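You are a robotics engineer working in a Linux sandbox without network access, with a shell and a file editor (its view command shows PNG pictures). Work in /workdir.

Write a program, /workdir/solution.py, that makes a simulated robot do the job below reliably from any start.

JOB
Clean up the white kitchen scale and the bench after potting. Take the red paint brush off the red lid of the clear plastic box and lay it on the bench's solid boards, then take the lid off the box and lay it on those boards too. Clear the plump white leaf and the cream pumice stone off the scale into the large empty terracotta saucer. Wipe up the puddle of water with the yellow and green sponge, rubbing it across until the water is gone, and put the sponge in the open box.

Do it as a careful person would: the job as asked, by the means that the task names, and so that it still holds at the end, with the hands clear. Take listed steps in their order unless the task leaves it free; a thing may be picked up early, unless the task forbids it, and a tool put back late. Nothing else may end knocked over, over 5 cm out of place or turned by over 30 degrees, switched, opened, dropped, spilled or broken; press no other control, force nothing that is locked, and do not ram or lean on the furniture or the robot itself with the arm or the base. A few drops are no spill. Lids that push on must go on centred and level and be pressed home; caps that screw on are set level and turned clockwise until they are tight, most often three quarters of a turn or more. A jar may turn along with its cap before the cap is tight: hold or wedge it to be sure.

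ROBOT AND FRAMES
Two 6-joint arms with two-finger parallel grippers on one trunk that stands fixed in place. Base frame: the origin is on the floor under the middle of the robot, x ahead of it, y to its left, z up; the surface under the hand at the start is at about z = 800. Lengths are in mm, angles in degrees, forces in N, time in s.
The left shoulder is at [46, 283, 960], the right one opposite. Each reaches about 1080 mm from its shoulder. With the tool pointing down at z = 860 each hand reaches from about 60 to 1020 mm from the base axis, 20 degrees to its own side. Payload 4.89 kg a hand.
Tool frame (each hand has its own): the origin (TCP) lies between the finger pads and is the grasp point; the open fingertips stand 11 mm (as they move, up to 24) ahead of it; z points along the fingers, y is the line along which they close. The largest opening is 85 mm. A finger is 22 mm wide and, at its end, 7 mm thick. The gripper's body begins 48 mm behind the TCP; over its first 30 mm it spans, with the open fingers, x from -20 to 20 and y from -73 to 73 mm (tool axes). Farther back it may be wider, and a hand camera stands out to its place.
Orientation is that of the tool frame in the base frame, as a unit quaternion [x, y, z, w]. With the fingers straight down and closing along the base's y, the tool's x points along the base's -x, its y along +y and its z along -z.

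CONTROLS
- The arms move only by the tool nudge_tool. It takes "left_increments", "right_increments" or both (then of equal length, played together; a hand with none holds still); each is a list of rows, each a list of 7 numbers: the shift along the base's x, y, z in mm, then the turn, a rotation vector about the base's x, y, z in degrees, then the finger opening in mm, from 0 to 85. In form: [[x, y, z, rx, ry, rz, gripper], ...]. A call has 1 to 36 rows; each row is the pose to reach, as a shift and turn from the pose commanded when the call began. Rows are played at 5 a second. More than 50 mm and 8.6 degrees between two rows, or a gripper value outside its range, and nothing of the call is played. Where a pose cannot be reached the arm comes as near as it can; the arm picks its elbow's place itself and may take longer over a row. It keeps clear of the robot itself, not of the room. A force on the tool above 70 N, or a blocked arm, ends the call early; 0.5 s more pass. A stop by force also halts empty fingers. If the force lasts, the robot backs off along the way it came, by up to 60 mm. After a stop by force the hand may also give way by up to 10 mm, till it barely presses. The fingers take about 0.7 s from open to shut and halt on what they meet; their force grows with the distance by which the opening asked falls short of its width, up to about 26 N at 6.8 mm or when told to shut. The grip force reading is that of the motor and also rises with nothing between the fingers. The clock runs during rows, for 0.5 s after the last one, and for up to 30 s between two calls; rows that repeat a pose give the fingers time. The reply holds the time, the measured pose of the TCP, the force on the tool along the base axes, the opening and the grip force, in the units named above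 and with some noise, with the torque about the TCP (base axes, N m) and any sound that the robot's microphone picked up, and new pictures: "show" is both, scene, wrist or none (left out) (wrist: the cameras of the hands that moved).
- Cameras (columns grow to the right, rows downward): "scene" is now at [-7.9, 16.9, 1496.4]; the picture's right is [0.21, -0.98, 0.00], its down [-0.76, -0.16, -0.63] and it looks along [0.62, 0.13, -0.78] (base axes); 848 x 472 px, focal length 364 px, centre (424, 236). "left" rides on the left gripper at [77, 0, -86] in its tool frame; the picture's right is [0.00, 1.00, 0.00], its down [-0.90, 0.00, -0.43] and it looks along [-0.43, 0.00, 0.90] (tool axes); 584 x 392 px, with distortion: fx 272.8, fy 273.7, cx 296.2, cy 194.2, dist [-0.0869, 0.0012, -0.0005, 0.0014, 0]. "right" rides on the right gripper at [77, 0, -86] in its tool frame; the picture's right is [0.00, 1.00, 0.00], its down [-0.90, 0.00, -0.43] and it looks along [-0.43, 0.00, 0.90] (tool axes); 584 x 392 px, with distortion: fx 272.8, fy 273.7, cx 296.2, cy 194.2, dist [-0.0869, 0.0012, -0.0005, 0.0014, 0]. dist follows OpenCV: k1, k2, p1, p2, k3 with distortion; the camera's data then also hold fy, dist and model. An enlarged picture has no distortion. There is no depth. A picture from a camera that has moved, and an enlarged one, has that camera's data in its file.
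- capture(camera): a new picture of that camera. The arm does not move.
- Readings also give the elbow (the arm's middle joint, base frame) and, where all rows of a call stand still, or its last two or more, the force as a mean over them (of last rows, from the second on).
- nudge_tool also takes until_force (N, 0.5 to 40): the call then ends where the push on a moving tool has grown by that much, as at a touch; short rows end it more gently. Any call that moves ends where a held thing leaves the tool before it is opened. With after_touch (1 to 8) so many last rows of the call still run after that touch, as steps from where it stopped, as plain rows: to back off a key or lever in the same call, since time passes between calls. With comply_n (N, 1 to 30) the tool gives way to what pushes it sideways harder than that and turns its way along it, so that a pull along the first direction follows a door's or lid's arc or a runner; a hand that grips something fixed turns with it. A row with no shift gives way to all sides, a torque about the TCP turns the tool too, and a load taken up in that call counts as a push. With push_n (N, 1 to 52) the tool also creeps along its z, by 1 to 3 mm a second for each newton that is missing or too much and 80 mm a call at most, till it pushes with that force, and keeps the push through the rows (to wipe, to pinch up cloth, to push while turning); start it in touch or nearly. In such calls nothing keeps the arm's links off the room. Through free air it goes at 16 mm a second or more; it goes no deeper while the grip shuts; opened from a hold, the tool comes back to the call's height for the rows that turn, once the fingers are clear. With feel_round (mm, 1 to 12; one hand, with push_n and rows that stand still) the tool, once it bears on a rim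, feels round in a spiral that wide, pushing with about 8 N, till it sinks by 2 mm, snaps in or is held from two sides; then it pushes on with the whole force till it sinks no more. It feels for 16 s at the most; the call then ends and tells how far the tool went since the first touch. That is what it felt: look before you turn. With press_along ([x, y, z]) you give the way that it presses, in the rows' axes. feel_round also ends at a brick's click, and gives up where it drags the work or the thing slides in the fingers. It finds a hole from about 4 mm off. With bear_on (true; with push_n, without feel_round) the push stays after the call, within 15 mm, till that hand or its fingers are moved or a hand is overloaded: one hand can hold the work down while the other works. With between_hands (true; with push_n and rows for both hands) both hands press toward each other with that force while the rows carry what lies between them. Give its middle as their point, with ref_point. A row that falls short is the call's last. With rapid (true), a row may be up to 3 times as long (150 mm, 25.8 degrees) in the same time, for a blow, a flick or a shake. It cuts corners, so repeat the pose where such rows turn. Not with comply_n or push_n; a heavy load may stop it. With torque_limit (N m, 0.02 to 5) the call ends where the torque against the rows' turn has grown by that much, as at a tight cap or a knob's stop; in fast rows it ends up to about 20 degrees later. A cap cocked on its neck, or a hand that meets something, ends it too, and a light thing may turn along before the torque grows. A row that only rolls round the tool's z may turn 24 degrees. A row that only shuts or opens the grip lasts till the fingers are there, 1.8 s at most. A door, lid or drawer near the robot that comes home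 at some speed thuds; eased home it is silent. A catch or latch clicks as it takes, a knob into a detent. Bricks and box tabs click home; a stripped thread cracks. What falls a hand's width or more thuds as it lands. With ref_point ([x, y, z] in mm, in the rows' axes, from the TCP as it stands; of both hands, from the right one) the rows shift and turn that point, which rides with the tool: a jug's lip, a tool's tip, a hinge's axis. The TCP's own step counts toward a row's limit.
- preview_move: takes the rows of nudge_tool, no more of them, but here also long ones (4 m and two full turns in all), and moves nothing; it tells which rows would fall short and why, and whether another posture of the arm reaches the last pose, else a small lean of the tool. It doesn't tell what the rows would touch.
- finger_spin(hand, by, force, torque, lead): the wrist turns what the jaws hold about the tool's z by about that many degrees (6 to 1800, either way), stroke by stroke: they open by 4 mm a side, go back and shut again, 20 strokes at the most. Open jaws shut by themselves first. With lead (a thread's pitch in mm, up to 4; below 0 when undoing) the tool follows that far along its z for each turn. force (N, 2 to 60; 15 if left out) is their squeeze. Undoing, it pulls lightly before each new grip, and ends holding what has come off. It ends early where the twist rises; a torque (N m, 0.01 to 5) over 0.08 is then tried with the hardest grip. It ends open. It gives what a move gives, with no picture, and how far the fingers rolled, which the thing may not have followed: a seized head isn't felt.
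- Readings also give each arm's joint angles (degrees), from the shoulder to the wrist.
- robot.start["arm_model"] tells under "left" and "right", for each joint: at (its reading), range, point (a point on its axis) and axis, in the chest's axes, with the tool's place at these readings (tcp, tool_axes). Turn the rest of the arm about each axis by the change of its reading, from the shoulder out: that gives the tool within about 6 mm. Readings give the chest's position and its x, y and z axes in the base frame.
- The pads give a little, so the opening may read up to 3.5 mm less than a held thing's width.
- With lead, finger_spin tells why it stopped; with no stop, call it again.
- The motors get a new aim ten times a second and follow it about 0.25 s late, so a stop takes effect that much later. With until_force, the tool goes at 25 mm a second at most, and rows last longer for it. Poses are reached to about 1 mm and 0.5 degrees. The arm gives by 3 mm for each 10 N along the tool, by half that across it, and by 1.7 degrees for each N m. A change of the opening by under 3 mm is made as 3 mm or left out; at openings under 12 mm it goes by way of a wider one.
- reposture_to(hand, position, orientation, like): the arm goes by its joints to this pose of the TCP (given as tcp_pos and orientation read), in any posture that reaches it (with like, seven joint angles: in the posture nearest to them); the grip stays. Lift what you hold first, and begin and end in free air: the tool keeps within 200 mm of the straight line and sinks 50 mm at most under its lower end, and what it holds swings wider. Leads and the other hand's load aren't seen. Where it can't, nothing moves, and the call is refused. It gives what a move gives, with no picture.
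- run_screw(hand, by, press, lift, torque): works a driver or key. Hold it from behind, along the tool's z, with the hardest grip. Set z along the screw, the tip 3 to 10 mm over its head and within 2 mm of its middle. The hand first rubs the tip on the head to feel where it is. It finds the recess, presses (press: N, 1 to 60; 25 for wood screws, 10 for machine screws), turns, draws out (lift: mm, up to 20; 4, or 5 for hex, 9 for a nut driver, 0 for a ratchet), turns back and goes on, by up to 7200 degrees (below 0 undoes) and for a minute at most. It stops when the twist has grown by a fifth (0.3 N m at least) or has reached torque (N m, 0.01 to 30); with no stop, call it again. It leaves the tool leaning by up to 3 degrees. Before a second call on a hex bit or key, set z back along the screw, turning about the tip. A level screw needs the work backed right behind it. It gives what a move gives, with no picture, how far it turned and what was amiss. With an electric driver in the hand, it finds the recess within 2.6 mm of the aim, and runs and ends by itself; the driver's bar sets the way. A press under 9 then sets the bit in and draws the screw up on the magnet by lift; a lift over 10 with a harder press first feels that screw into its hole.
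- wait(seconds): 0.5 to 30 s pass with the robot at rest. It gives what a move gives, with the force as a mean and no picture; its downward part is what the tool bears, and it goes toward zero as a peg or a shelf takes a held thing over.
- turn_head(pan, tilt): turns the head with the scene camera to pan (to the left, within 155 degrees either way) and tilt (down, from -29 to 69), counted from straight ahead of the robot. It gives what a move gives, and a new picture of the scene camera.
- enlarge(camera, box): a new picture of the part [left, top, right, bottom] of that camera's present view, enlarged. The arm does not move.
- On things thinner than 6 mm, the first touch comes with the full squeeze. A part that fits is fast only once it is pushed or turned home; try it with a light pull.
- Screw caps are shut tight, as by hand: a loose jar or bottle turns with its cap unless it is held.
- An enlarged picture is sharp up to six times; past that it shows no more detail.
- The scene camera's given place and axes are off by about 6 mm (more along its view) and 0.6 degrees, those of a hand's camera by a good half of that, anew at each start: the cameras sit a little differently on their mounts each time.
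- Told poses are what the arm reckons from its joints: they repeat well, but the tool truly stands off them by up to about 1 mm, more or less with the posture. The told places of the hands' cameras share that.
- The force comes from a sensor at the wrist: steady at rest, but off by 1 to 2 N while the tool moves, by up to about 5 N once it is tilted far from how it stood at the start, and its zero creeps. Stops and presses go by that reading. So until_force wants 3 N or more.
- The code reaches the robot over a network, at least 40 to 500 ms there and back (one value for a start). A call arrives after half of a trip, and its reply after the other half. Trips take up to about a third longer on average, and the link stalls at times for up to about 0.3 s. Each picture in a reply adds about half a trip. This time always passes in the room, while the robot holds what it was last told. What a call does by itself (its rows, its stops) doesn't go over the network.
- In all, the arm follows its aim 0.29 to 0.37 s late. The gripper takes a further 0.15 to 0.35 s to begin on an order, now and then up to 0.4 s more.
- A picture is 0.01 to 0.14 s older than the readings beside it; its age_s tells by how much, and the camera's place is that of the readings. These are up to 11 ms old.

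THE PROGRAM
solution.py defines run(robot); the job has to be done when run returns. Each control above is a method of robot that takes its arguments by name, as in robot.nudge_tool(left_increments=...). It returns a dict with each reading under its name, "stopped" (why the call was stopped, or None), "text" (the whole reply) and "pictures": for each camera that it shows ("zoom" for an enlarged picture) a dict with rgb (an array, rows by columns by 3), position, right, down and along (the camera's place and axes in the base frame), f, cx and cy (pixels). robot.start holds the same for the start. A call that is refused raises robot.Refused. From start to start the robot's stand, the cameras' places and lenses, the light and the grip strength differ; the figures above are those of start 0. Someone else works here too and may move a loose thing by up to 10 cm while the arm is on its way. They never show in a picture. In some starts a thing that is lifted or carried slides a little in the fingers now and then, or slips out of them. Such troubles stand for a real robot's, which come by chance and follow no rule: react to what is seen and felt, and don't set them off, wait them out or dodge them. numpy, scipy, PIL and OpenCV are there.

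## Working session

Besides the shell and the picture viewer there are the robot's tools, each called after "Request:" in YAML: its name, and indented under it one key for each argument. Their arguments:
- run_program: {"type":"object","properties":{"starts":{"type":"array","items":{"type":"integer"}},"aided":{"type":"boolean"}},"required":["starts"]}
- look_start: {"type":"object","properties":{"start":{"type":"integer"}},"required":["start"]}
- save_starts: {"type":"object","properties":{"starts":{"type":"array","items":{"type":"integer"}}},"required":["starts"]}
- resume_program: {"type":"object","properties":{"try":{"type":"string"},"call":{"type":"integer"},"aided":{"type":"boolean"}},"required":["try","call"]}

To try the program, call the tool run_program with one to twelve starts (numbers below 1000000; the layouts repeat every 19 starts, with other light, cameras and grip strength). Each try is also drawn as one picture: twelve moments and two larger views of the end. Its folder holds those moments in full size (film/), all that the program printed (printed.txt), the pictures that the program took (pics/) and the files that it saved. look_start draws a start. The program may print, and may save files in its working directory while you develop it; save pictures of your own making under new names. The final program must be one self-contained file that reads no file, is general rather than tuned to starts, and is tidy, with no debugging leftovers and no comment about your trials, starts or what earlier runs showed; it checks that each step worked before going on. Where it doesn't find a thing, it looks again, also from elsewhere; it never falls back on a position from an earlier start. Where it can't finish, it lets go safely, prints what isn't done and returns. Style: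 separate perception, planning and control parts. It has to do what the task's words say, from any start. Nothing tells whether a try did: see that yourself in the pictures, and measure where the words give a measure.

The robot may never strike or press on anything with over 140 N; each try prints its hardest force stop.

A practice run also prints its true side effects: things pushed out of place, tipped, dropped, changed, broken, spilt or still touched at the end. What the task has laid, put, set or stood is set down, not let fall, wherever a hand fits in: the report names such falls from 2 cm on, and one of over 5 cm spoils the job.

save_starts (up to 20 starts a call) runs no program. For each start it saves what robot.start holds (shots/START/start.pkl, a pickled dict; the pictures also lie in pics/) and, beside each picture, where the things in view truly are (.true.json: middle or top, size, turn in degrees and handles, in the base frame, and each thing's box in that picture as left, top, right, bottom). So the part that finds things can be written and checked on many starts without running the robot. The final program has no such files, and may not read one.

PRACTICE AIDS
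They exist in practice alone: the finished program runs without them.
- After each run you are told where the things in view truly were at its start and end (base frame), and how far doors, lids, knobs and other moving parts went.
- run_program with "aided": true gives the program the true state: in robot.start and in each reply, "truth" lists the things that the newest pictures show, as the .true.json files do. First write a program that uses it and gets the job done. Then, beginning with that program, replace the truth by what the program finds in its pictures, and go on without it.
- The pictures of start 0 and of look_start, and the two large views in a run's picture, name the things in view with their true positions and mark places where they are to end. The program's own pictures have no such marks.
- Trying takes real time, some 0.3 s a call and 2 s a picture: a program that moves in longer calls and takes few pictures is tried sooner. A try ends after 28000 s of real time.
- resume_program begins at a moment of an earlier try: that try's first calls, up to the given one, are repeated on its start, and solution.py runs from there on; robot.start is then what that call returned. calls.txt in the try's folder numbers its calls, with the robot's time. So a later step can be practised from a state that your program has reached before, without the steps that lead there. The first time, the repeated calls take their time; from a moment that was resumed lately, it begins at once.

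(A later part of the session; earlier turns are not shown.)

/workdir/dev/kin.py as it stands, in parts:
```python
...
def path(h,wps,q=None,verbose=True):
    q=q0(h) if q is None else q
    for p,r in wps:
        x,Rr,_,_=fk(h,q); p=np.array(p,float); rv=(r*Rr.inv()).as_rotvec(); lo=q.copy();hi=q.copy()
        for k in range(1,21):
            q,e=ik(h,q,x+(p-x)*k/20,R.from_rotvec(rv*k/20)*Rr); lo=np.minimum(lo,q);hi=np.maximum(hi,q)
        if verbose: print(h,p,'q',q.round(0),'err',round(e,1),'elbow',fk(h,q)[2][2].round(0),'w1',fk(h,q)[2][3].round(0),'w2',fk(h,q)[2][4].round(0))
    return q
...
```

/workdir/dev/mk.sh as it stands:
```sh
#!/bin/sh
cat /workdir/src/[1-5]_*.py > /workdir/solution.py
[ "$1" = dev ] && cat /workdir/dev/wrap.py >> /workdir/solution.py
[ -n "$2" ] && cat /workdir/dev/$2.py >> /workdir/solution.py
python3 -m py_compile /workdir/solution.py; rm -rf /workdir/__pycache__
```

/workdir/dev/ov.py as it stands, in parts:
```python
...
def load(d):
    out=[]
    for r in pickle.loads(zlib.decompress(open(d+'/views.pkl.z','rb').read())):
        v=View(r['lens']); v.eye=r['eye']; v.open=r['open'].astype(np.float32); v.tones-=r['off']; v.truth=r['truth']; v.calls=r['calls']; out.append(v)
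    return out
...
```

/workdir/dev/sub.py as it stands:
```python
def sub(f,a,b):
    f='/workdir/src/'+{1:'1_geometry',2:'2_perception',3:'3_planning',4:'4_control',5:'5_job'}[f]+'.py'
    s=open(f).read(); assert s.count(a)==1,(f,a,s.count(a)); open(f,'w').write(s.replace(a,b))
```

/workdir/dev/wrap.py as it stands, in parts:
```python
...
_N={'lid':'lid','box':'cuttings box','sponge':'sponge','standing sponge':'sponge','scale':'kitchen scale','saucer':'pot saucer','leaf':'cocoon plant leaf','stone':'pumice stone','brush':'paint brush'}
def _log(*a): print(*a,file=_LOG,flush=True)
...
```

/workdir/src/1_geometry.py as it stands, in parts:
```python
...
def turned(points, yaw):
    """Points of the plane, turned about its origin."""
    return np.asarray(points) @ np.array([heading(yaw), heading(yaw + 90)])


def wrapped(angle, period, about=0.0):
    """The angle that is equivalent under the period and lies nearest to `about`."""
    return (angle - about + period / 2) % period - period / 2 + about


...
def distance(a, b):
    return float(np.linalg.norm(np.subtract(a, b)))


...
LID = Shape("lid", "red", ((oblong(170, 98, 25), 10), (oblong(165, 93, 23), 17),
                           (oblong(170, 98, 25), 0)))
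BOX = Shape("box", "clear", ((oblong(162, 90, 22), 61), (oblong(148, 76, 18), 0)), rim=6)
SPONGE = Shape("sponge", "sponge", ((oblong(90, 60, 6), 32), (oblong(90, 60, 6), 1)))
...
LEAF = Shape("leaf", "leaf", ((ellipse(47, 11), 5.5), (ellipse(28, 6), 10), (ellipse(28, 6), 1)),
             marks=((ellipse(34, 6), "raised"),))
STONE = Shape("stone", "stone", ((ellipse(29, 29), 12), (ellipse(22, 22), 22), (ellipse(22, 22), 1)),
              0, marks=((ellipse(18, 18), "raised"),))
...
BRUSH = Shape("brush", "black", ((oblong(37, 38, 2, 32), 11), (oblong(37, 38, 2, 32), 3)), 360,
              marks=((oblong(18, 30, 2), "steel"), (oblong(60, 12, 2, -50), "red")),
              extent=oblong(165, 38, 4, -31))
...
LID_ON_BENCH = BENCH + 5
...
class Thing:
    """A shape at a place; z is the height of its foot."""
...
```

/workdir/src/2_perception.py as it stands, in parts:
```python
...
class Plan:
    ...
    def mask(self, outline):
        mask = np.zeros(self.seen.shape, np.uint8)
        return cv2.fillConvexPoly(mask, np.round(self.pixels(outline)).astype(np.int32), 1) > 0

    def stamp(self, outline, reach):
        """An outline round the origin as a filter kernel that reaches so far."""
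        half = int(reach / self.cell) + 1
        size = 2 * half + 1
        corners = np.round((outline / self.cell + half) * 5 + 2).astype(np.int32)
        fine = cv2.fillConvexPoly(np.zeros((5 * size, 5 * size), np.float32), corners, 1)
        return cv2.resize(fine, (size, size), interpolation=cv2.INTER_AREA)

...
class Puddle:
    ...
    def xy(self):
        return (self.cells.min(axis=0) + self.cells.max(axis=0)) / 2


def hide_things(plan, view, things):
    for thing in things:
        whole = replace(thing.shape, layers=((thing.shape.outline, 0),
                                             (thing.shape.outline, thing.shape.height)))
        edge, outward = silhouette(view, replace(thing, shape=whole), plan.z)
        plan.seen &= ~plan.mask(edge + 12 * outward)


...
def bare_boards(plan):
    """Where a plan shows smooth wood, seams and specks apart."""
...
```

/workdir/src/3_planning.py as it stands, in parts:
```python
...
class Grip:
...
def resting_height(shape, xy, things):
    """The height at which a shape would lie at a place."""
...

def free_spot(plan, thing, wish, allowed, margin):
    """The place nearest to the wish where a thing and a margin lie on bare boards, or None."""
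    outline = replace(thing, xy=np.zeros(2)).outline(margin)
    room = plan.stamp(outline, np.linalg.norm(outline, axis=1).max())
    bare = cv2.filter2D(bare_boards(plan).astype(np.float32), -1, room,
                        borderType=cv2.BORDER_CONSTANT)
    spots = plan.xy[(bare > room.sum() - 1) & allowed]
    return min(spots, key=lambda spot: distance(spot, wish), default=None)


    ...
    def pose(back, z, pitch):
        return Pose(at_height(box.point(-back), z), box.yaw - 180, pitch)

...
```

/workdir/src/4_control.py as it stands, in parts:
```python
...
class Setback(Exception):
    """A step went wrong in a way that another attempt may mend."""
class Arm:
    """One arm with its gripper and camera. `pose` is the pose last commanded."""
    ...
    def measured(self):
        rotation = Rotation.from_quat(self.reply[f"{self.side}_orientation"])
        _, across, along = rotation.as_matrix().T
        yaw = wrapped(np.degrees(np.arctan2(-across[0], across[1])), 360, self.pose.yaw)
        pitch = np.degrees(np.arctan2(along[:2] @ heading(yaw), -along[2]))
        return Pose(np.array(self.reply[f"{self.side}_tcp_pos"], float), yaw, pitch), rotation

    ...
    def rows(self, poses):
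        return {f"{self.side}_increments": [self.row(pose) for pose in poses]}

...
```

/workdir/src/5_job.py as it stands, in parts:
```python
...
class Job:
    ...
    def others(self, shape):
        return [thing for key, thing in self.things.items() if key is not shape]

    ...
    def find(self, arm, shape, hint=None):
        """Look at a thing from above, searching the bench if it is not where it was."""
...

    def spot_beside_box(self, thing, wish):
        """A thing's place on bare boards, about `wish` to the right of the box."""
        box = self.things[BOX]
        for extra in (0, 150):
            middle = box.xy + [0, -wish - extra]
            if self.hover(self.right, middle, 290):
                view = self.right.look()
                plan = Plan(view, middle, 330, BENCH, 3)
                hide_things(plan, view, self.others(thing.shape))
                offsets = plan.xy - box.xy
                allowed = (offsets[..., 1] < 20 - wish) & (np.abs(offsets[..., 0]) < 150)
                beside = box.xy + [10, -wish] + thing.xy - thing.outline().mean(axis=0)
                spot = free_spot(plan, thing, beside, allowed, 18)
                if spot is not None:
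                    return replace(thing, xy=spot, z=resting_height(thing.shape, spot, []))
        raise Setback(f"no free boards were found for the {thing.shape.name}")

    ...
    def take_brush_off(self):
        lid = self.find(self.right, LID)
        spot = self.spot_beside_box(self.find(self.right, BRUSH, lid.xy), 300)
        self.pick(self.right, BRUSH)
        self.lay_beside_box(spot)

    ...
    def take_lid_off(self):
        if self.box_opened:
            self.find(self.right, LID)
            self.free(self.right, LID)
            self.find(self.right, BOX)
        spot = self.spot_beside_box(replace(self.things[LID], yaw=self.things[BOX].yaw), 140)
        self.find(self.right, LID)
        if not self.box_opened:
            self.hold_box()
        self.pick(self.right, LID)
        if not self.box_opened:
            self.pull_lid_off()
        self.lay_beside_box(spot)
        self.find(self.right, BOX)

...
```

Request:
run_program:
  starts: [5,14,2]
  aided: true

```text
start 5: the program ran to its end; ended at 337 s after 185 calls; force stops 0; side effects: none; picture: runs/022_start5/film.png
truly, at the start (base frame, mm): paint brush middle [667.0, -265.0, 872.0], turned 11.0 degrees; potting bench top [760.0, -250.0, 800.0], turned -90.0 degrees; cuttings box middle [650.0, -250.0, 830.0], turned 1.0 degrees; cocoon plant leaf middle [691.0, 205.0, 823.0], turned -90.0 degrees; pot saucer middle [890.0, 170.0, 810.0], turned -90.0 degrees; pumice stone middle [692.0, 133.0, 829.0], turned -88.0 degrees; sponge middle [670.0, -50.0, 816.0]; lid middle [650.0, -250.0, 859.0], turned 1.0 degrees; kitchen scale tare button middle [584.0, 115.0, 819.0], slid to -0.0 (shut 0.0, open 2.0); kitchen scale middle [670.0, 170.0, 809.0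], turned -90.0 degrees
truly, at the end (base frame, mm): paint brush middle [659.0, -551.0, 806.0], turned 12.0 degrees; potting bench top [760.0, -250.0, 800.0], turned -90.0 degrees; cuttings box middle [652.0, -250.0, 830.0], turned 1.0 degrees; cocoon plant leaf middle [912.0, 171.0, 810.0], turned 0.0 degrees; pot saucer middle [890.0, 170.0, 810.0], turned -90.0 degrees; pumice stone middle [867.0, 168.0, 816.0], turned -88.0 degrees; sponge middle [646.0, -250.0, 820.0]; lid middle [660.0, -391.0, 813.0], turned 0.0 degrees; kitchen scale tare button middle [584.0, 115.0, 819.0], slid to -0.0 (shut 0.0, open 2.0); kitchen scale middle [670.0, 170.0, 809.0], turned -90.0 degrees
truly, parts that move: kitchen scale tare button slides from 0 (shut) to 2 (open) mm: -0 at the start, -0 to -0 on the way, -0 at the end; label drawer slides from 0 (shut) to 320 (open) mm: 0 at the start, 0 to 0 on the way, 0 at the end; tool drawer slides from 0 (shut) to 320 (open) mm: 0 at the start, 0 to 0 on the way, 0 at the end; sprung prong of the tweezer spoon turns from 0 (shut) to 15 (open) degrees: -0 at the start, -0 to -0 on the way, -0 at the end; cloth drawer slides from 0 (shut) to 320 (open) mm: 0 at the start, 0 to 0 on the way, 0 at the end
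The job is done.

start 14: the program ran to its end; ended at 362 s after 216 calls; force stops 0; side effects: none; picture: runs/022_start14/film.png
truly, at the start (base frame, mm): paint brush middle [667.0, -315.0, 872.0], turned 11.0 degrees; potting bench top [760.0, -300.0, 800.0], turned -90.0 degrees; cuttings box middle [650.0, -300.0, 830.0], turned 1.0 degrees; cocoon plant leaf middle [691.0, 155.0, 823.0], turned -90.0 degrees; pot saucer middle [890.0, 120.0, 810.0], turned -90.0 degrees; pumice stone middle [692.0, 83.0, 829.0], turned -88.0 degrees; sponge middle [670.0, -100.0, 816.0]; lid middle [650.0, -300.0, 859.0], turned 1.0 degrees; kitchen scale middle [670.0, 120.0, 809.0], turned -90.0 degrees; kitchen scale tare button middle [584.0, 65.0, 819.0], slid to -0.0 (shut 0.0, open 2.0); lid middle [900.0, 255.0, 894.0], turned -90.0 degrees; fertiliser jar middle [900.0, 255.0, 849.0], turned -90.0 degrees; tool drawer middle [716.0, -300.0, 705.0], slid to 0.0 (shut 0.0, open 320.0); label drawer middle [717.0, 238.0, 705.0], slid to 0.0 (shut 0.0, open 320.0); shrivelled leaf middle [843.0, -532.0, 803.0], turned -55.0 degrees
truly, at the end (base frame, mm): paint brush middle [657.0, -599.0, 806.0], turned 11.0 degrees; potting bench top [760.0, -300.0, 800.0], turned -90.0 degrees; cuttings box middle [653.0, -298.0, 830.0], turned 0.0 degrees; cocoon plant leaf middle [911.0, 122.0, 810.0], turned 0.0 degrees; pot saucer middle [890.0, 120.0, 810.0], turned -90.0 degrees; pumice stone middle [866.0, 118.0, 816.0], turned -89.0 degrees; sponge middle [648.0, -297.0, 820.0]; kitchen scale tare button middle [584.0, 65.0, 819.0], slid to -0.0 (shut 0.0, open 2.0); kitchen scale middle [670.0, 120.0, 809.0], turned -90.0 degrees;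 lid middle [716.0, -704.0, 813.0], turned -1.0 degrees
truly, parts that move: kitchen scale tare button slides from 0 (shut) to 2 (open) mm: -0 at the start, -0 to -0 on the way, -0 at the end; tool drawer slides from 0 (shut) to 320 (open) mm: 0 at the start, 0 to 0 on the way, 0 at the end; label drawer slides from 0 (shut) to 320 (open) mm: 0 at the start, 0 to 0 on the way, 0 at the end; sprung prong of the tweezer spoon turns from 0 (shut) to 15 (open) degrees: -0 at the start, -0 to -0 on the way, -0 at the end; cloth drawer slides from 0 (shut) to 320 (open) mm: 0 at the start, 0 to 0 on the way, 0 at the end
Setback: what the right hand held has slipped out.
The job is done.

start 2: the program ran to its end; ended at 334 s after 187 calls; force stops 0; side effects: none; picture: runs/022_start2/film.png
truly, at the start (base frame, mm): paint brush middle [667.0, -315.0, 872.0], turned 11.0 degrees; potting bench top [760.0, -300.0, 800.0], turned -90.0 degrees; cuttings box middle [650.0, -300.0, 830.0], turned 1.0 degrees; cocoon plant leaf middle [691.0, 155.0, 823.0], turned -90.0 degrees; pot saucer middle [890.0, 120.0, 810.0], turned -90.0 degrees; pumice stone middle [692.0, 83.0, 829.0], turned -88.0 degrees; sponge middle [670.0, -100.0, 816.0]; lid middle [650.0, -300.0, 859.0], turned 1.0 degrees; kitchen scale tare button middle [584.0, 65.0, 819.0], slid to -0.0 (shut 0.0, open 2.0); kitchen scale middle [670.0, 120.0, 809.0], turned -90.0 degrees; lid middle [900.0, 255.0, 894.0], turned -90.0 degrees
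truly, at the end (base frame, mm): paint brush middle [661.0, -600.0, 806.0], turned 12.0 degrees; potting bench top [760.0, -300.0, 800.0], turned -90.0 degrees; cuttings box middle [650.0, -300.0, 830.0], turned 1.0 degrees; cocoon plant leaf middle [911.0, 123.0, 810.0], turned 0.0 degrees; pot saucer middle [890.0, 120.0, 810.0], turned -90.0 degrees; pumice stone middle [867.0, 116.0, 816.0], turned -88.0 degrees; sponge middle [643.0, -299.0, 820.0]; lid middle [660.0, -442.0, 813.0], turned 0.0 degrees; kitchen scale tare button middle [584.0, 65.0, 819.0], slid to -0.0 (shut 0.0, open 2.0); kitchen scale middle [670.0, 120.0, 809.0], turned -90.0 degrees
truly, parts that move: kitchen scale tare button slides from 0 (shut) to 2 (open) mm: -0 at the start, -0 to -0 on the way, -0 at the end; label drawer slides from 0 (shut) to 320 (open) mm: 0 at the start, 0 to 0 on the way, 0 at the end; tool drawer slides from 0 (shut) to 320 (open) mm: 0 at the start, 0 to 0 on the way, 0 at the end; sprung prong of the tweezer spoon turns from 0 (shut) to 15 (open) degrees: -0 at the start, -0 to -0 on the way, -0 at the end; cloth drawer slides from 0 (shut) to 320 (open) mm: 0 at the start, 0 to 0 on the way, 0 at the end
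The job is done.
```

```bash
cd /workdir && grep -B3 -A62 "left the tool" runs/022_start14/log.txt | grep -v capture | cut -c1-125; grep -A6 "true paint" runs/022_start5/log.txt | head -12 | cut -c1-125
```

```text
      true lid [651.0, -297.0, 868.0] -> [651.0, -297.0, 890.0] 0.0 0
56 t110 r 1 [ 650. -341.  925.] gap 12.0 gf 25.5 F [0.7, -0.2, 0.2] 
      true lid [651.0, -297.0, 890.0] -> [651.0, -298.0, 896.0] -1.0 0
57 t113 r 13 [ 658. -482.  865.] gap 0.0 gf 20.5 F [0.1, 0.2, 0.6] stopped in row 12 (right hand): the held thing left the to
      true lid [651.0, -298.0, 896.0] -> [658.0, -423.0, 813.0] 0.0 3
58 t115 r 4 [ 658. -482.  905.] gap 0.0 gf 20.4 F [0.0, -0.6, 0.1] 
59 t116 r 2 [ 658. -482.  950.] gap 0.0 gf 21.0 F [-0.1, -0.1, 0.2] 
60 t118 r 8 [ 500. -450. 1100.] gap 85.2 gf 0.0 F [0.7, 0.2, 0.4] 
61 t120 l 3 [ 598. -298.  820.] gap 85.2 gf 0.0 F [1.6, 1.7, -1.2] 
62 t123 l 9 [ 534. -300.  849.] gap 85.2 gf 0.0 F [2.1, 1.3, -0.9] 
63 t128 l 25 [ 520.  -99. 1001.] gap 85.2 gf 0.1 F [-0.1, -0.8, -0.5] 
64 t132 l 14 [ 480.  330. 1100.] gap 85.2 gf 0.0 F [-0.3, -0.7, -0.5] 
66 t134 r 7 [ 658. -482.  990.] gap 85.2 gf 0.0 F [0.2, 0.0, 0.9] 
   LOC lid [ 657. -422.] yaw -1 z 805 s 0.94 err [-0.9  1.5] -1
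69 t137 r 4 [ 657. -422.  990.] gap 85.2 gf 0.0 F [0.0, -0.2, 0.3] 
   LOC lid [ 656. -423.] yaw 0 z 805 s 0.94 err [-1.9  0.3] 0
72 t141 r 5 [ 650. -297.  990.] gap 85.2 gf 0.2 F [0.2, -0.3, 0.4] 
   LOC box [ 650. -297.] yaw -0 z 800 s 0.72 err [-1.1  0.9] -0
75 t144 r 6 [ 650. -438. 1090.] gap 85.2 gf 0.0 F [0.4, 0.1, 0.5] 
78 t146 r 6 [ 650. -587. 1090.] gap 85.2 gf 0.0 F [0.0, 0.3, 0.4] 
81 t149 r 7 [ 656. -422.  990.] gap 85.2 gf 0.0 F [0.3, -0.3, 1.0] 
   LOC lid [ 656. -423.] yaw 0 z 805 s 0.94 err [-1.6  0.3] 0
83 t152 r 6 [ 656. -466.  893.] gap 29.7 gf 0.0 F [0.4, -0.3, 1.0] 
   LOC lid [ 659. -422.] yaw -1 z 805 s 0.92 err [0.6 1. ] -1
85 t154 r 2 [ 657. -465.  889.] gap 29.7 gf 0.0 F [0.4, -0.2, 1.3] 
86 t156 r 7 [ 658. -465.  858.] gap 29.7 gf 0.0 F [0.0, -0.2, 1.0] 
87 t161 r 22 [ 658. -465.  842.] gap 29.7 gf 0.6 F [0.3, -0.5, 1.7] stopped in row 19 (right hand): TOUCH
88 t162 r 1 [ 658. -465.  843.] gap 29.7 gf 0.1 F [0.3, -0.7, 0.8] 
89 t164 r 3 [ 658. -465.  843.] gap 12.0 gf 26.3 F [0.4, -0.5, 0.7] 
90 t165 r 4 [ 657. -465.  876.] gap 12.0 gf 25.6 F [-0.1, 0.1, -0.6] 
      true lid [659.0, -423.0, 813.0] -> [658.0, -422.0, 846.0] -1.0 3
91 t170 r 18 [ 715. -747.  865.] gap 12.0 gf 26.2 F [0.2, 0.0, -0.1] 
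      true lid [658.0, -422.0, 846.0] -> [716.0, -704.0, 835.0] -1.0 3
92 t171 r 1 [ 715. -747.  863.] gap 12.0 gf 25.4 F [0.3, 0.3, 0.2] 
93 t174 r 19 [ 716. -747.  843.] gap 12.0 gf 26.2 F [-0.2, 0.0, 1.6] stopped in row 16 (right hand): TOUCH
      true lid [716.0, -704.0, 834.0] -> [716.0, -704.0, 813.0] -1.0 3
94 t176 r 3 [ 716. -747.  843.] gap 26.1 gf 0.0 F [-0.2, 0.1, 1.4] 
95 t178 r 5 [ 715. -747.  893.] gap 26.1 gf 0.0 F [0.2, -0.2, 1.0] 
97 t180 r 6 [ 715. -704.  990.] gap 85.2 gf 0.0 F [-0.1, -0.4, 0.4] 
   LOC lid [ 715. -704.] yaw -1 z 805 s 0.94 err [-1.2 -0. ] -0
100 t184 r 12 [ 650. -297.  990.] gap 85.2 gf 0.0 F [-0.1, 0.0, 0.3] 
   LOC box [ 650. -297.] yaw -1 z 800 s 0.71 err [-1.1  1. ] -1
102 t187 r 8 [ 500. -450. 1100.] gap 85.2 gf 0.0 F [0.6, -0.3, 0.1] 
104 t190 l 9 [ 669.  118. 1030.] gap 85.2 gf 0.0 F [0.2, 0.2, -0.2] 
   LOC scale [670. 119.] yaw 0 z 800 s 0.94 err [-0.2 -1.5] 0
106 preview_move left hand would fall short: row 1 (row 1: joint 3 at its end
108 t194 l 7 [862. 125. 986.] gap 85.2 gf 0.0 F [0.8, 0.1, 0.3] 
   LOC saucer [889. 119.] yaw 0 z 800 s 0.90 err [-0.5 -0.9] 0
111 t197 l 7 [689. 118. 930.] gap 85.2 gf 0.1 F [0.6, -0.1, 0.2] 
   LOC leaf [692. 155.] yaw -89 z 818 s 0.76 err [0.6 0.1] 1
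   LOC stone [690.  82.] yaw 0 z 818 s 0.82 err [-2.2 -0.9] 0
114 t205 l 18 [691. 154. 895.] gap 31.5 gf 0.0 F [0.1, 0.1, 0.5] 
      true paint brush [667.0, -266.0, 873.0] -> [667.0, -266.0, 890.0] 11.0 1
26 t56 r 21 [ 689. -544.  844.] gap 38.0 gf 28.3 F [0.3, 0.0, -0.4] 
      true paint brush [667.0, -266.0, 890.0] -> [659.0, -551.0, 821.0] 12.0 1
27 t59 r 17 [ 688. -544.  829.] gap 38.0 gf 28.4 F [0.1, -0.1, 1.0] stopped in row 12 (right hand): TOUCH
      true paint brush [659.0, -551.0, 821.0] -> [659.0, -551.0, 807.0] 12.0 1
28 t60 r 3 [ 688. -544.  829.] gap 52.5 gf 0.0 F [0.3, -0.1, 0.2] 
29 t62 r 5 [ 688. -544.  878.] gap 52.5 gf 0.1 F [-0.1, 0.0, 0.0] 
31 t64 r 5 [ 688. -545.  990.] gap 85.3 gf 0.0 F [-0.3, 0.0, 0.0] 
32 capture taken
   LOC brush [ 687. -546.] yaw 12 z 800 s 0.89 err [-2.2 -1.1] 0
34 t69 r 7 [ 650. -390. 1090.] gap 85.3 gf 0.0 F [-0.1, -0.5, 0.2] 
```

```bash
cd /workdir && python3 - <<'EOF'
import sys; sys.path.insert(0,'/workdir/dev')
from sub import sub
sub(3,'''def free_spot(plan, thing, wish, allowed, margin):
    """The place nearest to the wish where a thing and a margin lie on bare boards, or None."""
    outline = replace(thing, xy=np.zeros(2)).outline(margin)
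    room = plan.stamp(outline, np.linalg.norm(outline, axis=1).max())
    bare = cv2.filter2D(bare_boards(plan).astype(np.float32), -1, room,
                        borderType=cv2.BORDER_CONSTANT)
    spots = plan.xy[(bare > room.sum() - 1) & allowed]
''','''def free_spot(plan, thing, yaw, wish, allowed):
    """The place nearest to the wish where a thing, turned to yaw, has bare boards; or None."""
    outline = replace(thing, xy=np.zeros(2), yaw=yaw).outline(18)
    room = plan.stamp(outline, np.linalg.norm(outline, axis=1).max())
    bare = bare_boards(plan)
    if thing.z <= LID_ON_BENCH:
        bare |= plan.seen & plan.mask(thing.outline(25))
    bare = cv2.filter2D(bare.astype(np.float32), -1, room, borderType=cv2.BORDER_CONSTANT)
    spots = plan.xy[(bare > room.sum() - 1) & allowed]
''')
sub(5,'''    def spot_beside_box(self, thing, wish):
        """A thing's place on bare boards, about `wish` to the right of the box."""
        box = self.things[BOX]
''','''    def spot_beside_box(self, shape, wish):
        """A thing's place on bare boards, about `wish` to the right of the box and in line with it."""
        thing, box = self.things[shape], self.things[BOX]
        yaw = wrapped(box.yaw, 180, thing.yaw)
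''')
sub(5,'''                hide_things(plan, view, self.others(thing.shape))''','''                hide_things(plan, view, self.others(shape))''')
sub(5,'''                beside = box.xy + [10, -wish] + thing.xy - thing.outline().mean(axis=0)
                spot = free_spot(plan, thing, beside, allowed, 18)
                if spot is not None:
                    return replace(thing, xy=spot, z=resting_height(thing.shape, spot, []))
        raise Setback(f"no free boards were found for the {thing.shape.name}")''','''                beside = box.xy + [10, -wish] - turned(shape.outline.mean(axis=0), yaw)
                spot = free_spot(plan, thing, yaw, beside, allowed)
                if spot is not None:
                    return Thing(shape, spot, yaw, resting_height(shape, spot, []))
        raise Setback(f"no free boards were found for the {shape.name}")''')
sub(5,'''        spot = self.spot_beside_box(self.find(self.right, BRUSH, lid.xy), 300)
''','''        self.find(self.right, BRUSH, lid.xy)
        spot = self.spot_beside_box(BRUSH, 300)
''')
sub(5,'''self.spot_beside_box(replace(self.things[LID], yaw=self.things[BOX].yaw), 140)''','''self.spot_beside_box(LID, 140)''')
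EOF
cat > dev/x_slip.py <<'EOF'

# emulate one slip per thing
_play=Arm.play; _S={}
def _run2(robot,_r=_run):
    rng=np.random.default_rng(int(abs(robot.start['left_tcp_pos'][0]*10+robot.start['right_tcp_pos'][1]*1000))+SEED)
    for sh,(lo,hi) in {BRUSH:(20,110),LID:(10,100),LEAF:(60,150),STONE:(60,150),SPONGE:(0,1)}.items(): _S[sh]=dict(d=rng.uniform(lo,hi),p0=None)
    _S[SPONGE]['mode']=rng.choice(['first','look','box']); _S[SPONGE]['d']={'first':rng.uniform(10,150),'look':0,'box':rng.uniform(20,130)}[_S[SPONGE]['mode']]
    _r(robot)
SEED=0
_run=_run2
def play(self,steps,force):
    s=self.load and _S.get(self.load.shape)
    if s and not force and self.load.shape is SPONGE and s['mode']!='first':
        if s['mode']=='look' and steps[-1].pitch>13 or s['mode']=='box' and steps[-1].pitch>1: s=None
    if s and not force:
        if s['p0'] is None: s['p0']=self.pose.position[:2]
        ks=[k for k,p in enumerate(steps) if distance(p.position[:2],s['p0'])>s['d']+18]
        if s.get('mode')=='look': ks=[len(steps)-1]
        if ks:
            k=ks[0]; steps=steps[:k+2]; rows=self.rows(steps); key=list(rows)[0]
            for r in rows[key][max(0,k-2):]: r[6]=min(85,self.gap+(28 if self.load.shape is SPONGE else 10))
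            rows[key]+=[rows[key][-1]]*2
            self.reply=self.robot.nudge_tool(**rows); self.pose,self.rotation=self.measured(); self.opening=rows[key][-1][6]
            print('FAKE SLIP',self.load.shape.name,round(s['d']),s.get('mode',''),_T[_N[self.load.shape.name]]['centre'],_T[_N[self.load.shape.name]].get('tilt')); _log('FAKE SLIP')
            del _S[self.load.shape]; self.slipped=True; raise Setback('fake')
    return _play(self,steps,force)
Arm.play=play
EOF
dev/mk.sh dev x_slip
```

```text
(no output)
```

Request:
run_program:
  starts: [17,18,19,20,21,22]
  aided: true

```text
start 17: the program ran to its end; ended at 396 s after 218 calls; force stops 0; side effects: sponge was laid on the spill, not wiped over it; picture: runs/023_start17/film.png
truly, at the start (base frame, mm): paint brush middle [717.0, -265.0, 872.0], turned 11.0 degrees; cuttings box middle [700.0, -250.0, 830.0], turned 1.0 degrees; cocoon plant leaf middle [741.0, 205.0, 823.0], turned -90.0 degrees; pot saucer middle [940.0, 170.0, 810.0], turned -90.0 degrees; pumice stone middle [742.0, 133.0, 829.0], turned -88.0 degrees; sponge middle [720.0, -50.0, 816.0]; lid middle [700.0, -250.0, 859.0], turned 1.0 degrees; kitchen scale tare button middle [634.0, 115.0, 819.0], slid to -0.0 (shut 0.0, open 2.0); kitchen scale middle [720.0, 170.0, 809.0], turned -90.0 degrees
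truly, at the end (base frame, mm): paint brush middle [718.0, -279.0, 873.0], turned 0.0 degrees; potting bench top [810.0, -250.0, 800.0], turned -90.0 degrees; cuttings box middle [700.0, -250.0, 830.0], turned 1.0 degrees; cocoon plant leaf middle [741.0, 205.0, 823.0], turned -90.0 degrees; pot saucer middle [940.0, 170.0, 810.0], turned -90.0 degrees; pumice stone middle [742.0, 133.0, 829.0], turned -88.0 degrees; sponge middle [720.0, -50.0, 816.0]; lid middle [700.0, -250.0, 859.0], turned 1.0 degrees; kitchen scale tare button middle [634.0, 115.0, 819.0], slid to -0.0 (shut 0.0, open 2.0); kitchen scale middle [720.0, 170.0, 809.0], turned -90.0 degrees
truly, parts that move: kitchen scale tare button slides from 0 (shut) to 2 (open) mm: -0 at the start, -0 to -0 on the way, -0 at the end; label drawer slides from 0 (shut) to 320 (open) mm: 0 at the start, 0 to 0 on the way, 0 at the end; tool drawer slides from 0 (shut) to 320 (open) mm: 0 at the start, 0 to 0 on the way, 0 at the end; sprung prong of the tweezer spoon turns from 0 (shut) to 15 (open) degrees: -0 at the start, -0 to -0 on the way, -0 at the end; cloth drawer slides from 0 (shut) to 320 (open) mm: 0 at the start, 0 to 0 on the way, 0 at the end
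FAKE SLIP brush 31  [718.0, -279.0, 873.0] 3
Setback: fake.
Setback: the brush was not found.
Setback: the brush was not found.
Setback: the brush was not found.
Setback: the brush was not found.
Setback: the brush was not found.
Not done: lay the brush on the boards; lay the lid on the boards; clear the leaf into the saucer; clear the stone into the saucer; wipe up the puddle; put the sponge in the box; take the hands clear.

start 18: the program ran to its end; ended at 561 s after 255 calls; force stops 0; side effects: sponge was laid on the spill, not wiped over it; picture: runs/023_start18/film.png
truly, at the start (base frame, mm): paint brush middle [717.0, -265.0, 872.0], turned 11.0 degrees; cuttings box middle [700.0, -250.0, 830.0], turned 1.0 degrees; cocoon plant leaf middle [741.0, 205.0, 823.0], turned -90.0 degrees; pot saucer middle [940.0, 170.0, 810.0], turned -90.0 degrees; pumice stone middle [742.0, 133.0, 829.0], turned -88.0 degrees; sponge middle [720.0, -50.0, 816.0]; lid middle [700.0, -250.0, 859.0], turned 1.0 degrees; kitchen scale tare button middle [634.0, 115.0, 819.0], slid to -0.0 (shut 0.0, open 2.0); kitchen scale middle [720.0, 170.0, 809.0], turned -90.0 degrees
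truly, at the end (base frame, mm): paint brush middle [711.0, -552.0, 806.0], turned 0.0 degrees; potting bench top [810.0, -250.0, 800.0], turned -90.0 degrees; cuttings box middle [699.0, -246.0, 830.0], turned -1.0 degrees; cocoon plant leaf middle [741.0, 205.0, 823.0], turned -90.0 degrees; pot saucer middle [940.0, 170.0, 810.0], turned -90.0 degrees; pumice stone middle [742.0, 133.0, 829.0], turned -88.0 degrees; sponge middle [720.0, -50.0, 816.0]; lid middle [711.0, -322.0, 839.0], turned 5.0 degrees; kitchen scale tare button middle [634.0, 115.0, 819.0], slid to -0.0 (shut 0.0, open 2.0); kitchen scale middle [720.0, 170.0, 809.0], turned -90.0 degrees
truly, parts that move: kitchen scale tare button slides from 0 (shut) to 2 (open) mm: -0 at the start, -0 to -0 on the way, -0 at the end; label drawer slides from 0 (shut) to 320 (open) mm: 0 at the start, 0 to 0 on the way, 0 at the end; tool drawer slides from 0 (shut) to 320 (open) mm: 0 at the start, 0 to 0 on the way, 0 at the end; sprung prong of the tweezer spoon turns from 0 (shut) to 15 (open) degrees: -0 at the start, -0 to -0 on the way, -0 at the end; cloth drawer slides from 0 (shut) to 320 (open) mm: 0 at the start, 0 to 0 on the way, 0 at the end
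FAKE SLIP brush 77  [720.0, -329.0, 806.0] 0
Setback: fake.
FAKE SLIP lid 70  [707.0, -324.0, 843.0] 51
Setback: fake.
Setback: the hand has no room at the lid.
Setback: the hand has no room at the lid.
Setback: the hand has no room at the lid.
Setback: the hand has no room at the lid.
Setback: the hand has no room at the lid.
Not done: lay the lid on the boards; clear the leaf into the saucer; clear the stone into the saucer; wipe up the puddle; put the sponge in the box; take the hands clear.

start 19: the program ran to its end; ended at 602 s after 258 calls; force stops 0; side effects: sponge was laid on the spill, not wiped over it; picture: runs/023_start19/film.png
truly, at the start (base frame, mm): paint brush middle [667.0, -215.0, 872.0], turned 11.0 degrees; potting bench top [760.0, -200.0, 800.0], turned -90.0 degrees; cuttings box middle [650.0, -200.0, 830.0], turned 1.0 degrees; cocoon plant leaf middle [691.0, 255.0, 823.0], turned -90.0 degrees; pot saucer middle [890.0, 220.0, 810.0], turned -90.0 degrees; pumice stone middle [692.0, 183.0, 829.0], turned -88.0 degrees; sponge middle [670.0, 0.0, 816.0]; kitchen scale middle [670.0, 220.0, 809.0], turned -90.0 degrees; kitchen scale tare button middle [584.0, 165.0, 819.0], slid to -0.0 (shut 0.0, open 2.0); lid middle [650.0, -200.0, 859.0], turned 1.0 degrees; lid middle [900.0, 355.0, 894.0], turned -90.0 degrees; fertiliser jar middle [900.0, 355.0, 849.0], turned -90.0 degrees; label drawer middle [717.0, 338.0, 705.0], slid to 0.0 (shut 0.0, open 320.0)
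truly, at the end (base frame, mm): paint brush middle [661.0, -500.0, 806.0], turned 0.0 degrees; potting bench top [760.0, -200.0, 800.0], turned -90.0 degrees; cuttings box middle [649.0, -194.0, 830.0], turned -1.0 degrees; cocoon plant leaf middle [691.0, 255.0, 823.0], turned -90.0 degrees; pot saucer middle [890.0, 220.0, 810.0], turned -90.0 degrees; pumice stone middle [692.0, 183.0, 829.0], turned -88.0 degrees; sponge middle [670.0, 0.0, 816.0]; kitchen scale tare button middle [584.0, 165.0, 819.0], slid to -0.0 (shut 0.0, open 2.0); lid middle [655.0, -269.0, 839.0], turned 3.0 degrees; kitchen scale middle [670.0, 220.0, 809.0], turned -90.0 degrees; sprung prong of the tweezer spoon middle [676.0, -722.0, 805.0], turned to -0.0 degrees (shut 0.0, open 15.0)
truly, parts that move: kitchen scale tare button slides from 0 (shut) to 2 (open) mm: -0 at the start, -0 to -0 on the way, -0 at the end; label drawer slides from 0 (shut) to 320 (open) mm: 0 at the start, 0 to 0 on the way, 0 at the end; sprung prong of the tweezer spoon turns from 0 (shut) to 15 (open) degrees: -0 at the start, -0 to -0 on the way, -0 at the end; tool drawer slides from 0 (shut) to 320 (open) mm: 0 at the start, 0 to 0 on the way, 0 at the end; cloth drawer slides from 0 (shut) to 320 (open) mm: 0 at the start, 0 to 0 on the way, 0 at the end
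FAKE SLIP brush 68  [671.0, -278.0, 806.0] 179
Setback: fake.
FAKE SLIP lid 52  [658.0, -257.0, 851.0] 44
Setback: fake.
Setback: the hand has no room at the lid.
Setback: the hand has no room at the lid.
Setback: the hand has no room at the lid.
Setback: the hand has no room at the lid.
Setback: the hand has no room at the lid.
Not done: lay the lid on the boards; clear the leaf into the saucer; clear the stone into the saucer; wipe up the puddle; put the sponge in the box; take the hands clear.

start 20: the program ran to its end; ended at 561 s after 255 calls; force stops 0; side effects: sponge was laid on the spill, not wiped over it; picture: runs/023_start20/film.png
truly, at the start (base frame, mm): paint brush middle [667.0, -265.0, 872.0], turned 11.0 degrees; potting bench top [760.0, -250.0, 800.0], turned -90.0 degrees; cuttings box middle [650.0, -250.0, 830.0], turned 1.0 degrees; cocoon plant leaf middle [691.0, 205.0, 823.0], turned -90.0 degrees; pot saucer middle [890.0, 170.0, 810.0], turned -90.0 degrees; pumice stone middle [692.0, 133.0, 829.0], turned -88.0 degrees; sponge middle [670.0, -50.0, 816.0]; kitchen scale tare button middle [584.0, 115.0, 819.0], slid to -0.0 (shut 0.0, open 2.0); lid middle [650.0, -250.0, 859.0], turned 1.0 degrees; kitchen scale middle [670.0, 170.0, 809.0], turned -90.0 degrees
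truly, at the end (base frame, mm): paint brush middle [661.0, -550.0, 806.0], turned 0.0 degrees; potting bench top [760.0, -250.0, 800.0], turned -90.0 degrees; cuttings box middle [649.0, -247.0, 830.0], turned 0.0 degrees; cocoon plant leaf middle [691.0, 205.0, 823.0], turned -90.0 degrees; pot saucer middle [890.0, 170.0, 810.0], turned -90.0 degrees; pumice stone middle [692.0, 133.0, 829.0], turned -88.0 degrees; sponge middle [670.0, -50.0, 816.0]; lid middle [658.0, -325.0, 839.0], turned 4.0 degrees; kitchen scale tare button middle [584.0, 115.0, 819.0], slid to -0.0 (shut 0.0, open 2.0); kitchen scale middle [670.0, 170.0, 809.0], turned -90.0 degrees
truly, parts that move: kitchen scale tare button slides from 0 (shut) to 2 (open) mm: -0 at the start, -0 to -0 on the way, -0 at the end; label drawer slides from 0 (shut) to 320 (open) mm: 0 at the start, 0 to 0 on the way, 0 at the end; tool drawer slides from 0 (shut) to 320 (open) mm: 0 at the start, 0 to 0 on the way, 0 at the end; sprung prong of the tweezer spoon turns from 0 (shut) to 15 (open) degrees: -0 at the start, -0 to -0 on the way, -0 at the end; cloth drawer slides from 0 (shut) to 320 (open) mm: 0 at the start, 0 to 0 on the way, 0 at the end
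FAKE SLIP brush 88  [661.0, -353.0, 806.0] 0
Setback: fake.
FAKE SLIP lid 16  [658.0, -304.0, 854.0] 52
Setback: fake.
Setback: the hand has no room at the lid.
Setback: the hand has no room at the lid.
Setback: the hand has no room at the lid.
Setback: the hand has no room at the lid.
Setback: the hand has no room at the lid.
Not done: lay the lid on the boards; clear the leaf into the saucer; clear the stone into the saucer; wipe up the puddle; put the sponge in the box; take the hands clear.

start 21: the program ran to its end; ended at 511 s after 304 calls; force stops 0; side effects: sponge was laid on the spill, not wiped over it; picture: runs/023_start21/film.png
truly, at the start (base frame, mm): paint brush middle [667.0, -315.0, 872.0], turned 11.0 degrees; potting bench top [760.0, -300.0, 800.0], turned -90.0 degrees; cuttings box middle [650.0, -300.0, 830.0], turned 1.0 degrees; cocoon plant leaf middle [691.0, 155.0, 823.0], turned -90.0 degrees; pot saucer middle [890.0, 120.0, 810.0], turned -90.0 degrees; pumice stone middle [692.0, 83.0, 829.0], turned -88.0 degrees; sponge middle [670.0, -100.0, 816.0]; lid middle [650.0, -300.0, 859.0], turned 1.0 degrees; kitchen scale tare button middle [584.0, 65.0, 819.0], slid to -0.0 (shut 0.0, open 2.0); kitchen scale middle [670.0, 120.0, 809.0], turned -90.0 degrees; tool drawer middle [716.0, -300.0, 705.0], slid to 0.0 (shut 0.0, open 320.0); lid middle [900.0, 255.0, 894.0], turned -90.0 degrees
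truly, at the end (base frame, mm): paint brush middle [661.0, -601.0, 806.0], turned 0.0 degrees; potting bench top [760.0, -300.0, 800.0], turned -90.0 degrees; cuttings box middle [652.0, -303.0, 830.0], turned 0.0 degrees; cocoon plant leaf middle [691.0, 155.0, 823.0], turned -90.0 degrees; pot saucer middle [890.0, 120.0, 810.0], turned -90.0 degrees; pumice stone middle [692.0, 83.0, 829.0], turned -88.0 degrees; sponge middle [670.0, -100.0, 816.0]; lid middle [647.0, -304.0, 865.0], turned -1.0 degrees; kitchen scale tare button middle [584.0, 65.0, 819.0], slid to -0.0 (shut 0.0, open 2.0); kitchen scale middle [670.0, 120.0, 809.0], turned -90.0 degrees
truly, parts that move: kitchen scale tare button slides from 0 (shut) to 2 (open) mm: -0 at the start, -0 to -0 on the way, -0 at the end; tool drawer slides from 0 (shut) to 320 (open) mm: 0 at the start, 0 to 0 on the way, 0 at the end; label drawer slides from 0 (shut) to 320 (open) mm: 0 at the start, 0 to 0 on the way, 0 at the end; sprung prong of the tweezer spoon turns from 0 (shut) to 15 (open) degrees: -0 at the start, -0 to -0 on the way, -0 at the end; cloth drawer slides from 0 (shut) to 320 (open) mm: 0 at the start, 0 to 0 on the way, 0 at the end
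FAKE SLIP brush 84  [665.0, -404.0, 806.0] 0
Setback: fake.
Setback: what the right hand held has slipped out.
Setback: the lid is seen at another place each time.
Setback: the lid is seen at another place each time.
Setback: the lid is seen at another place each time.
Setback: the lid is seen at another place each time.
Setback: the lid is seen at another place each time.
Not done: lay the lid on the boards; clear the leaf into the saucer; clear the stone into the saucer; wipe up the puddle; put the sponge in the box; take the hands clear.

start 22: the program ran to its end; ended at 543 s after 298 calls; force stops 0; side effects: sponge was laid on the spill, not wiped over it; picture: runs/023_start22/film.png
truly, at the start (base frame, mm): paint brush middle [717.0, -265.0, 872.0], turned 11.0 degrees; potting bench top [810.0, -250.0, 800.0], turned -90.0 degrees; cuttings box middle [700.0, -250.0, 830.0], turned 1.0 degrees; cocoon plant leaf middle [741.0, 205.0, 823.0], turned -90.0 degrees; pot saucer middle [940.0, 170.0, 810.0], turned -90.0 degrees; pumice stone middle [742.0, 133.0, 829.0], turned -88.0 degrees; sponge middle [720.0, -50.0, 816.0]; kitchen scale tare button middle [634.0, 115.0, 819.0], slid to -0.0 (shut 0.0, open 2.0); lid middle [700.0, -250.0, 859.0], turned 1.0 degrees; kitchen scale middle [720.0, 170.0, 809.0], turned -90.0 degrees
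truly, at the end (base frame, mm): paint brush middle [710.0, -551.0, 806.0], turned -1.0 degrees; potting bench top [810.0, -250.0, 800.0], turned -90.0 degrees; cuttings box middle [700.0, -244.0, 830.0], turned 2.0 degrees; cocoon plant leaf middle [741.0, 205.0, 823.0], turned -90.0 degrees; pot saucer middle [940.0, 170.0, 810.0], turned -90.0 degrees; pumice stone middle [742.0, 133.0, 829.0], turned -88.0 degrees; sponge middle [720.0, -50.0, 816.0]; lid middle [703.0, -303.0, 842.0], turned 3.0 degrees; kitchen scale tare button middle [634.0, 115.0, 819.0], slid to -0.0 (shut 0.0, open 2.0); kitchen scale middle [720.0, 170.0, 809.0], turned -90.0 degrees
truly, parts that move: kitchen scale tare button slides from 0 (shut) to 2 (open) mm: -0 at the start, -0 to -0 on the way, -0 at the end; label drawer slides from 0 (shut) to 320 (open) mm: 0 at the start, 0 to 0 on the way, 0 at the end; tool drawer slides from 0 (shut) to 320 (open) mm: 0 at the start, 0 to 0 on the way, 0 at the end; sprung prong of the tweezer spoon turns from 0 (shut) to 15 (open) degrees: -0 at the start, -0 to -0 on the way, -0 at the end; cloth drawer slides from 0 (shut) to 320 (open) mm: 0 at the start, 0 to 0 on the way, 0 at the end
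FAKE SLIP brush 51  [720.0, -384.0, 806.0] 179
Setback: fake.
FAKE SLIP lid 31  [702.0, -265.0, 869.0] 11
Setback: fake.
Setback: the lid is seen at another place each time.
Setback: the lid is seen at another place each time.
Setback: the lid is seen at another place each time.
Setback: the lid is seen at another place each time.
Setback: the fingers do not hold the lid properly.
Not done: lay the lid on the boards; clear the leaf into the saucer; clear the stone into the saucer; wipe up the puddle; put the sponge in the box; take the hands clear.
```

```bash
cd /workdir && f(){ grep -v -E "capture|preview" runs/023_start$1/log.txt | awk -v n=$2 '/FAKE|left the tool/{c++} c==n' | sed -n "$3" | cut -c1-112; }; echo 17; f 17 1 4,12p; echo 18; f 18 2 8,32p; echo 21; f 21 2 1,28p; echo 22; f 22 2 8,26p
```

```text
17
30 t61 r 9 [ 699. -251.  990.] gap 85.2 gf 0.0 F [-0.2, -0.3, 0.0] 
   LOC lid [ 699. -250.] yaw 0 z 851 s 0.84 err [-0.6  0.3] -1
33 t64 r 5 [ 745. -339.  990.] gap 85.2 gf 0.0 F [-0.6, -0.4, 0.0] 
   LOC brush none 
36 t69 r 4 [ 811. -364.  990.] gap 85.2 gf 0.0 F [-0.3, -0.2, 0.0] 
   LOC brush none 
39 t75 r 6 [ 640. -364.  990.] gap 85.2 gf 0.0 F [0.1, -0.1, 0.1] 
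   LOC brush none 
42 t81 r 8 [ 811. -193.  990.] gap 85.2 gf 0.1 F [-0.1, -0.3, 0.0] 
18
92 t183 l 14 [ 480.  331. 1100.] gap 85.2 gf 0.1 F [0.9, 0.4, 0.7] 
94 t186 r 8 [ 706. -399.  990.] gap 84.8 gf 0.0 F [-0.1, 0.2, -0.1] 
   LOC lid [ 715. -324.] yaw 5 z 805 s 0.70 err [-0.1  6.7] 0
97 t188 r 4 [ 715. -324.  990.] gap 84.8 gf 0.0 F [0.0, -0.1, 0.0] 
   LOC lid [ 714. -329.] yaw 10 z 805 s 0.77 err [-0.8  2. ] 5
99 t194 r 14 [ 718. -354.  915.] gap 0.0 gf 21.4 F [0.0, 0.2, -0.1] 
100 t198 r 21 [ 719. -354.  858.] gap 0.0 gf 20.9 F [-0.6, 0.4, 0.6] stopped in row 17 (right hand): TOUCH
101 t200 r 9 [ 726. -398.  843.] gap 0.0 gf 21.5 F [-0.1, 0.3, 0.1] 
102 t202 r 5 [ 726. -398.  893.] gap 0.0 gf 20.8 F [0.1, -0.1, -0.6] 
104 t206 r 16 [ 714. -329.  990.] gap 85.2 gf 0.1 F [-0.1, -0.1, -0.5] 
   LOC lid [ 714. -328.] yaw 10 z 805 s 0.78 err [-0.9  2. ] 5
106 t211 r 14 [ 718. -352.  915.] gap 0.0 gf 17.5 F [-0.4, 0.2, 0.1] 
107 t214 r 21 [ 718. -352.  858.] gap 0.0 gf 17.3 F [-0.1, -0.3, 0.3] stopped in row 17 (right hand): TOUCH
108 t217 r 9 [ 726. -396.  844.] gap 0.0 gf 17.3 F [-0.3, -0.1, -0.1] 
109 t219 r 5 [ 726. -396.  893.] gap 0.0 gf 17.7 F [-0.1, 0.2, -0.5] 
111 t223 r 16 [ 714. -328.  990.] gap 85.2 gf 0.1 F [-0.2, -0.2, -0.2] 
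   LOC lid [ 714. -328.] yaw 10 z 805 s 0.78 err [-1.2  2. ] 4
113 t227 r 14 [ 717. -352.  914.] gap 0.0 gf 22.6 F [-0.2, -0.2, 0.2] 
114 t231 r 21 [ 718. -353.  858.] gap 0.0 gf 22.9 F [0.0, 0.1, 0.4] stopped in row 17 (right hand): TOUCH
115 t234 r 12 [ 728. -406.  838.] gap 0.0 gf 22.7 F [-0.1, 0.1, 0.1] 
116 t236 r 5 [ 728. -406.  888.] gap 0.0 gf 23.0 F [-0.1, -0.5, -0.8] 
118 t240 r 16 [ 713. -328.  990.] gap 85.2 gf 0.0 F [0.2, -0.3, 0.1] 
   LOC lid [ 713. -327.] yaw 10 z 805 s 0.78 err [-1.7  1.7] 4
120 t245 r 14 [ 717. -352.  915.] gap 0.0 gf 20.2 F [0.2, 0.0, 0.0] 
121 t249 r 21 [ 718. -352.  857.] gap 0.0 gf 20.5 F [0.0, -0.3, 0.8] stopped in row 17 (right hand): TOUCH
21
88 t174 r 1 [ 650. -342.  926.] gap 0.0 gf 15.7 F [0.7, -0.4, 0.1] stopped in row 1 (right hand): the held thing
      true lid [650.0, -299.0, 889.0] -> [651.0, -291.0, 868.0] 1.0 11
89 t175 r 1 [ 650. -342.  950.] gap 0.0 gf 15.6 F [0.6, -0.5, 0.1] 
90 t178 r 8 [ 500. -450. 1100.] gap 85.3 gf 0.1 F [0.6, 0.4, -0.3] 
91 t180 l 3 [ 598. -299.  820.] gap 85.3 gf 0.1 F [2.1, 0.0, -4.2] 
92 t182 l 9 [ 535. -301.  848.] gap 85.3 gf 0.0 F [2.8, 0.5, -4.4] 
93 t188 l 25 [ 520.  -99. 1000.] gap 85.3 gf 0.2 F [-0.5, -0.3, -0.3] 
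94 t191 l 14 [ 480.  330. 1100.] gap 85.3 gf 0.0 F [-0.5, -0.3, -0.2] 
96 t194 r 7 [ 650. -342.  990.] gap 85.3 gf 0.1 F [0.6, -0.4, 0.0] 
   LOC lid [ 651. -291.] yaw -0 z 851 s 0.87 err [0.2 0.9] -1
99 t196 r 4 [ 651. -292.  990.] gap 85.3 gf 0.1 F [0.3, -0.5, 0.0] 
   LOC lid [ 651. -292.] yaw -1 z 851 s 0.83 err [ 0.2 -0.3] -2
102 t200 r 3 [ 650. -299.  991.] gap 85.3 gf 0.1 F [0.5, 0.0, 0.4] 
   LOC box none 
105 t202 r 4 [ 640. -364.  990.] gap 85.3 gf 0.1 F [0.4, 0.1, 0.2] 
   LOC box none 
108 t206 r 6 [ 640. -192.  990.] gap 85.3 gf 0.1 F [0.4, -0.3, 0.2] 
   LOC box none 
111 t209 r 8 [ 811. -364.  990.] gap 85.3 gf 0.0 F [-0.1, -0.4, 0.1] 
   LOC box none 
114 t212 r 6 [ 811. -192.  990.] gap 85.3 gf 0.1 F [0.5, -0.5, -0.1] 
   LOC box none 
117 t215 r 11 [ 640. -534.  990.] gap 85.3 gf 0.0 F [0.8, -0.1, 0.2] 
   LOC box none 
120 t220 r 14 [640. -22. 989.] gap 85.3 gf 0.1 F [0.7, -0.4, 0.1] 
   LOC box none 
123 t225 r 15 [ 811. -535.  990.] gap 85.3 gf 0.1 F [0.4, -0.2, 0.1] 
   LOC box none 
22
81 t177 l 14 [ 480.  331. 1100.] gap 85.1 gf 0.0 F [-1.2, -0.7, -0.1] 
83 t180 r 8 [ 704. -363.  990.] gap 85.1 gf 0.0 F [0.0, -0.2, 0.4] 
   LOC lid [ 661. -222.] yaw -88 z 805 s 0.48 err [-40.2  45.5] 90
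   LOC lid [ 700. -259.] yaw 3 z 851 s 0.69 err [-0.9  8.5] 1
86 t186 r 5 [ 700. -258.  990.] gap 85.1 gf 0.0 F [0.4, -0.4, 0.2] 
   LOC lid [ 701. -267.] yaw 3 z 851 s 0.87 err [-0.2 -0.2] 1
89 t190 r 3 [ 699. -249.  990.] gap 85.1 gf 0.1 F [0.4, -0.3, 0.0] 
   LOC box none 
92 t193 r 4 [ 640. -192.  990.] gap 85.1 gf 0.0 F [0.5, -0.2, 0.2] 
   LOC box [ 523. -153.] yaw -90 z 800 s 0.53 err [-176.8   96.3] -90
95 t197 r 5 [ 523. -153.  990.] gap 85.1 gf 0.0 F [0.6, -0.3, -0.1] 
   LOC box none 
98 t202 r 9 [ 811. -192.  990.] gap 85.1 gf 0.1 F [-0.1, 0.2, 0.0] 
   LOC box none 
101 t206 r 8 [ 640. -363.  990.] gap 85.1 gf 0.1 F [0.4, 0.3, 0.0] 
   LOC box [ 523. -408.] yaw -90 z 800 s 0.57 err [-176.8 -159.5] -90
104 t210 r 5 [ 523. -408.  990.] gap 85.1 gf 0.1 F [0.6, 0.0, 0.1] 
   LOC box none 
107 t215 r 9 [ 811. -363.  990.] gap 85.1 gf 0.1 F [0.1, -0.6, 0.1] 
```

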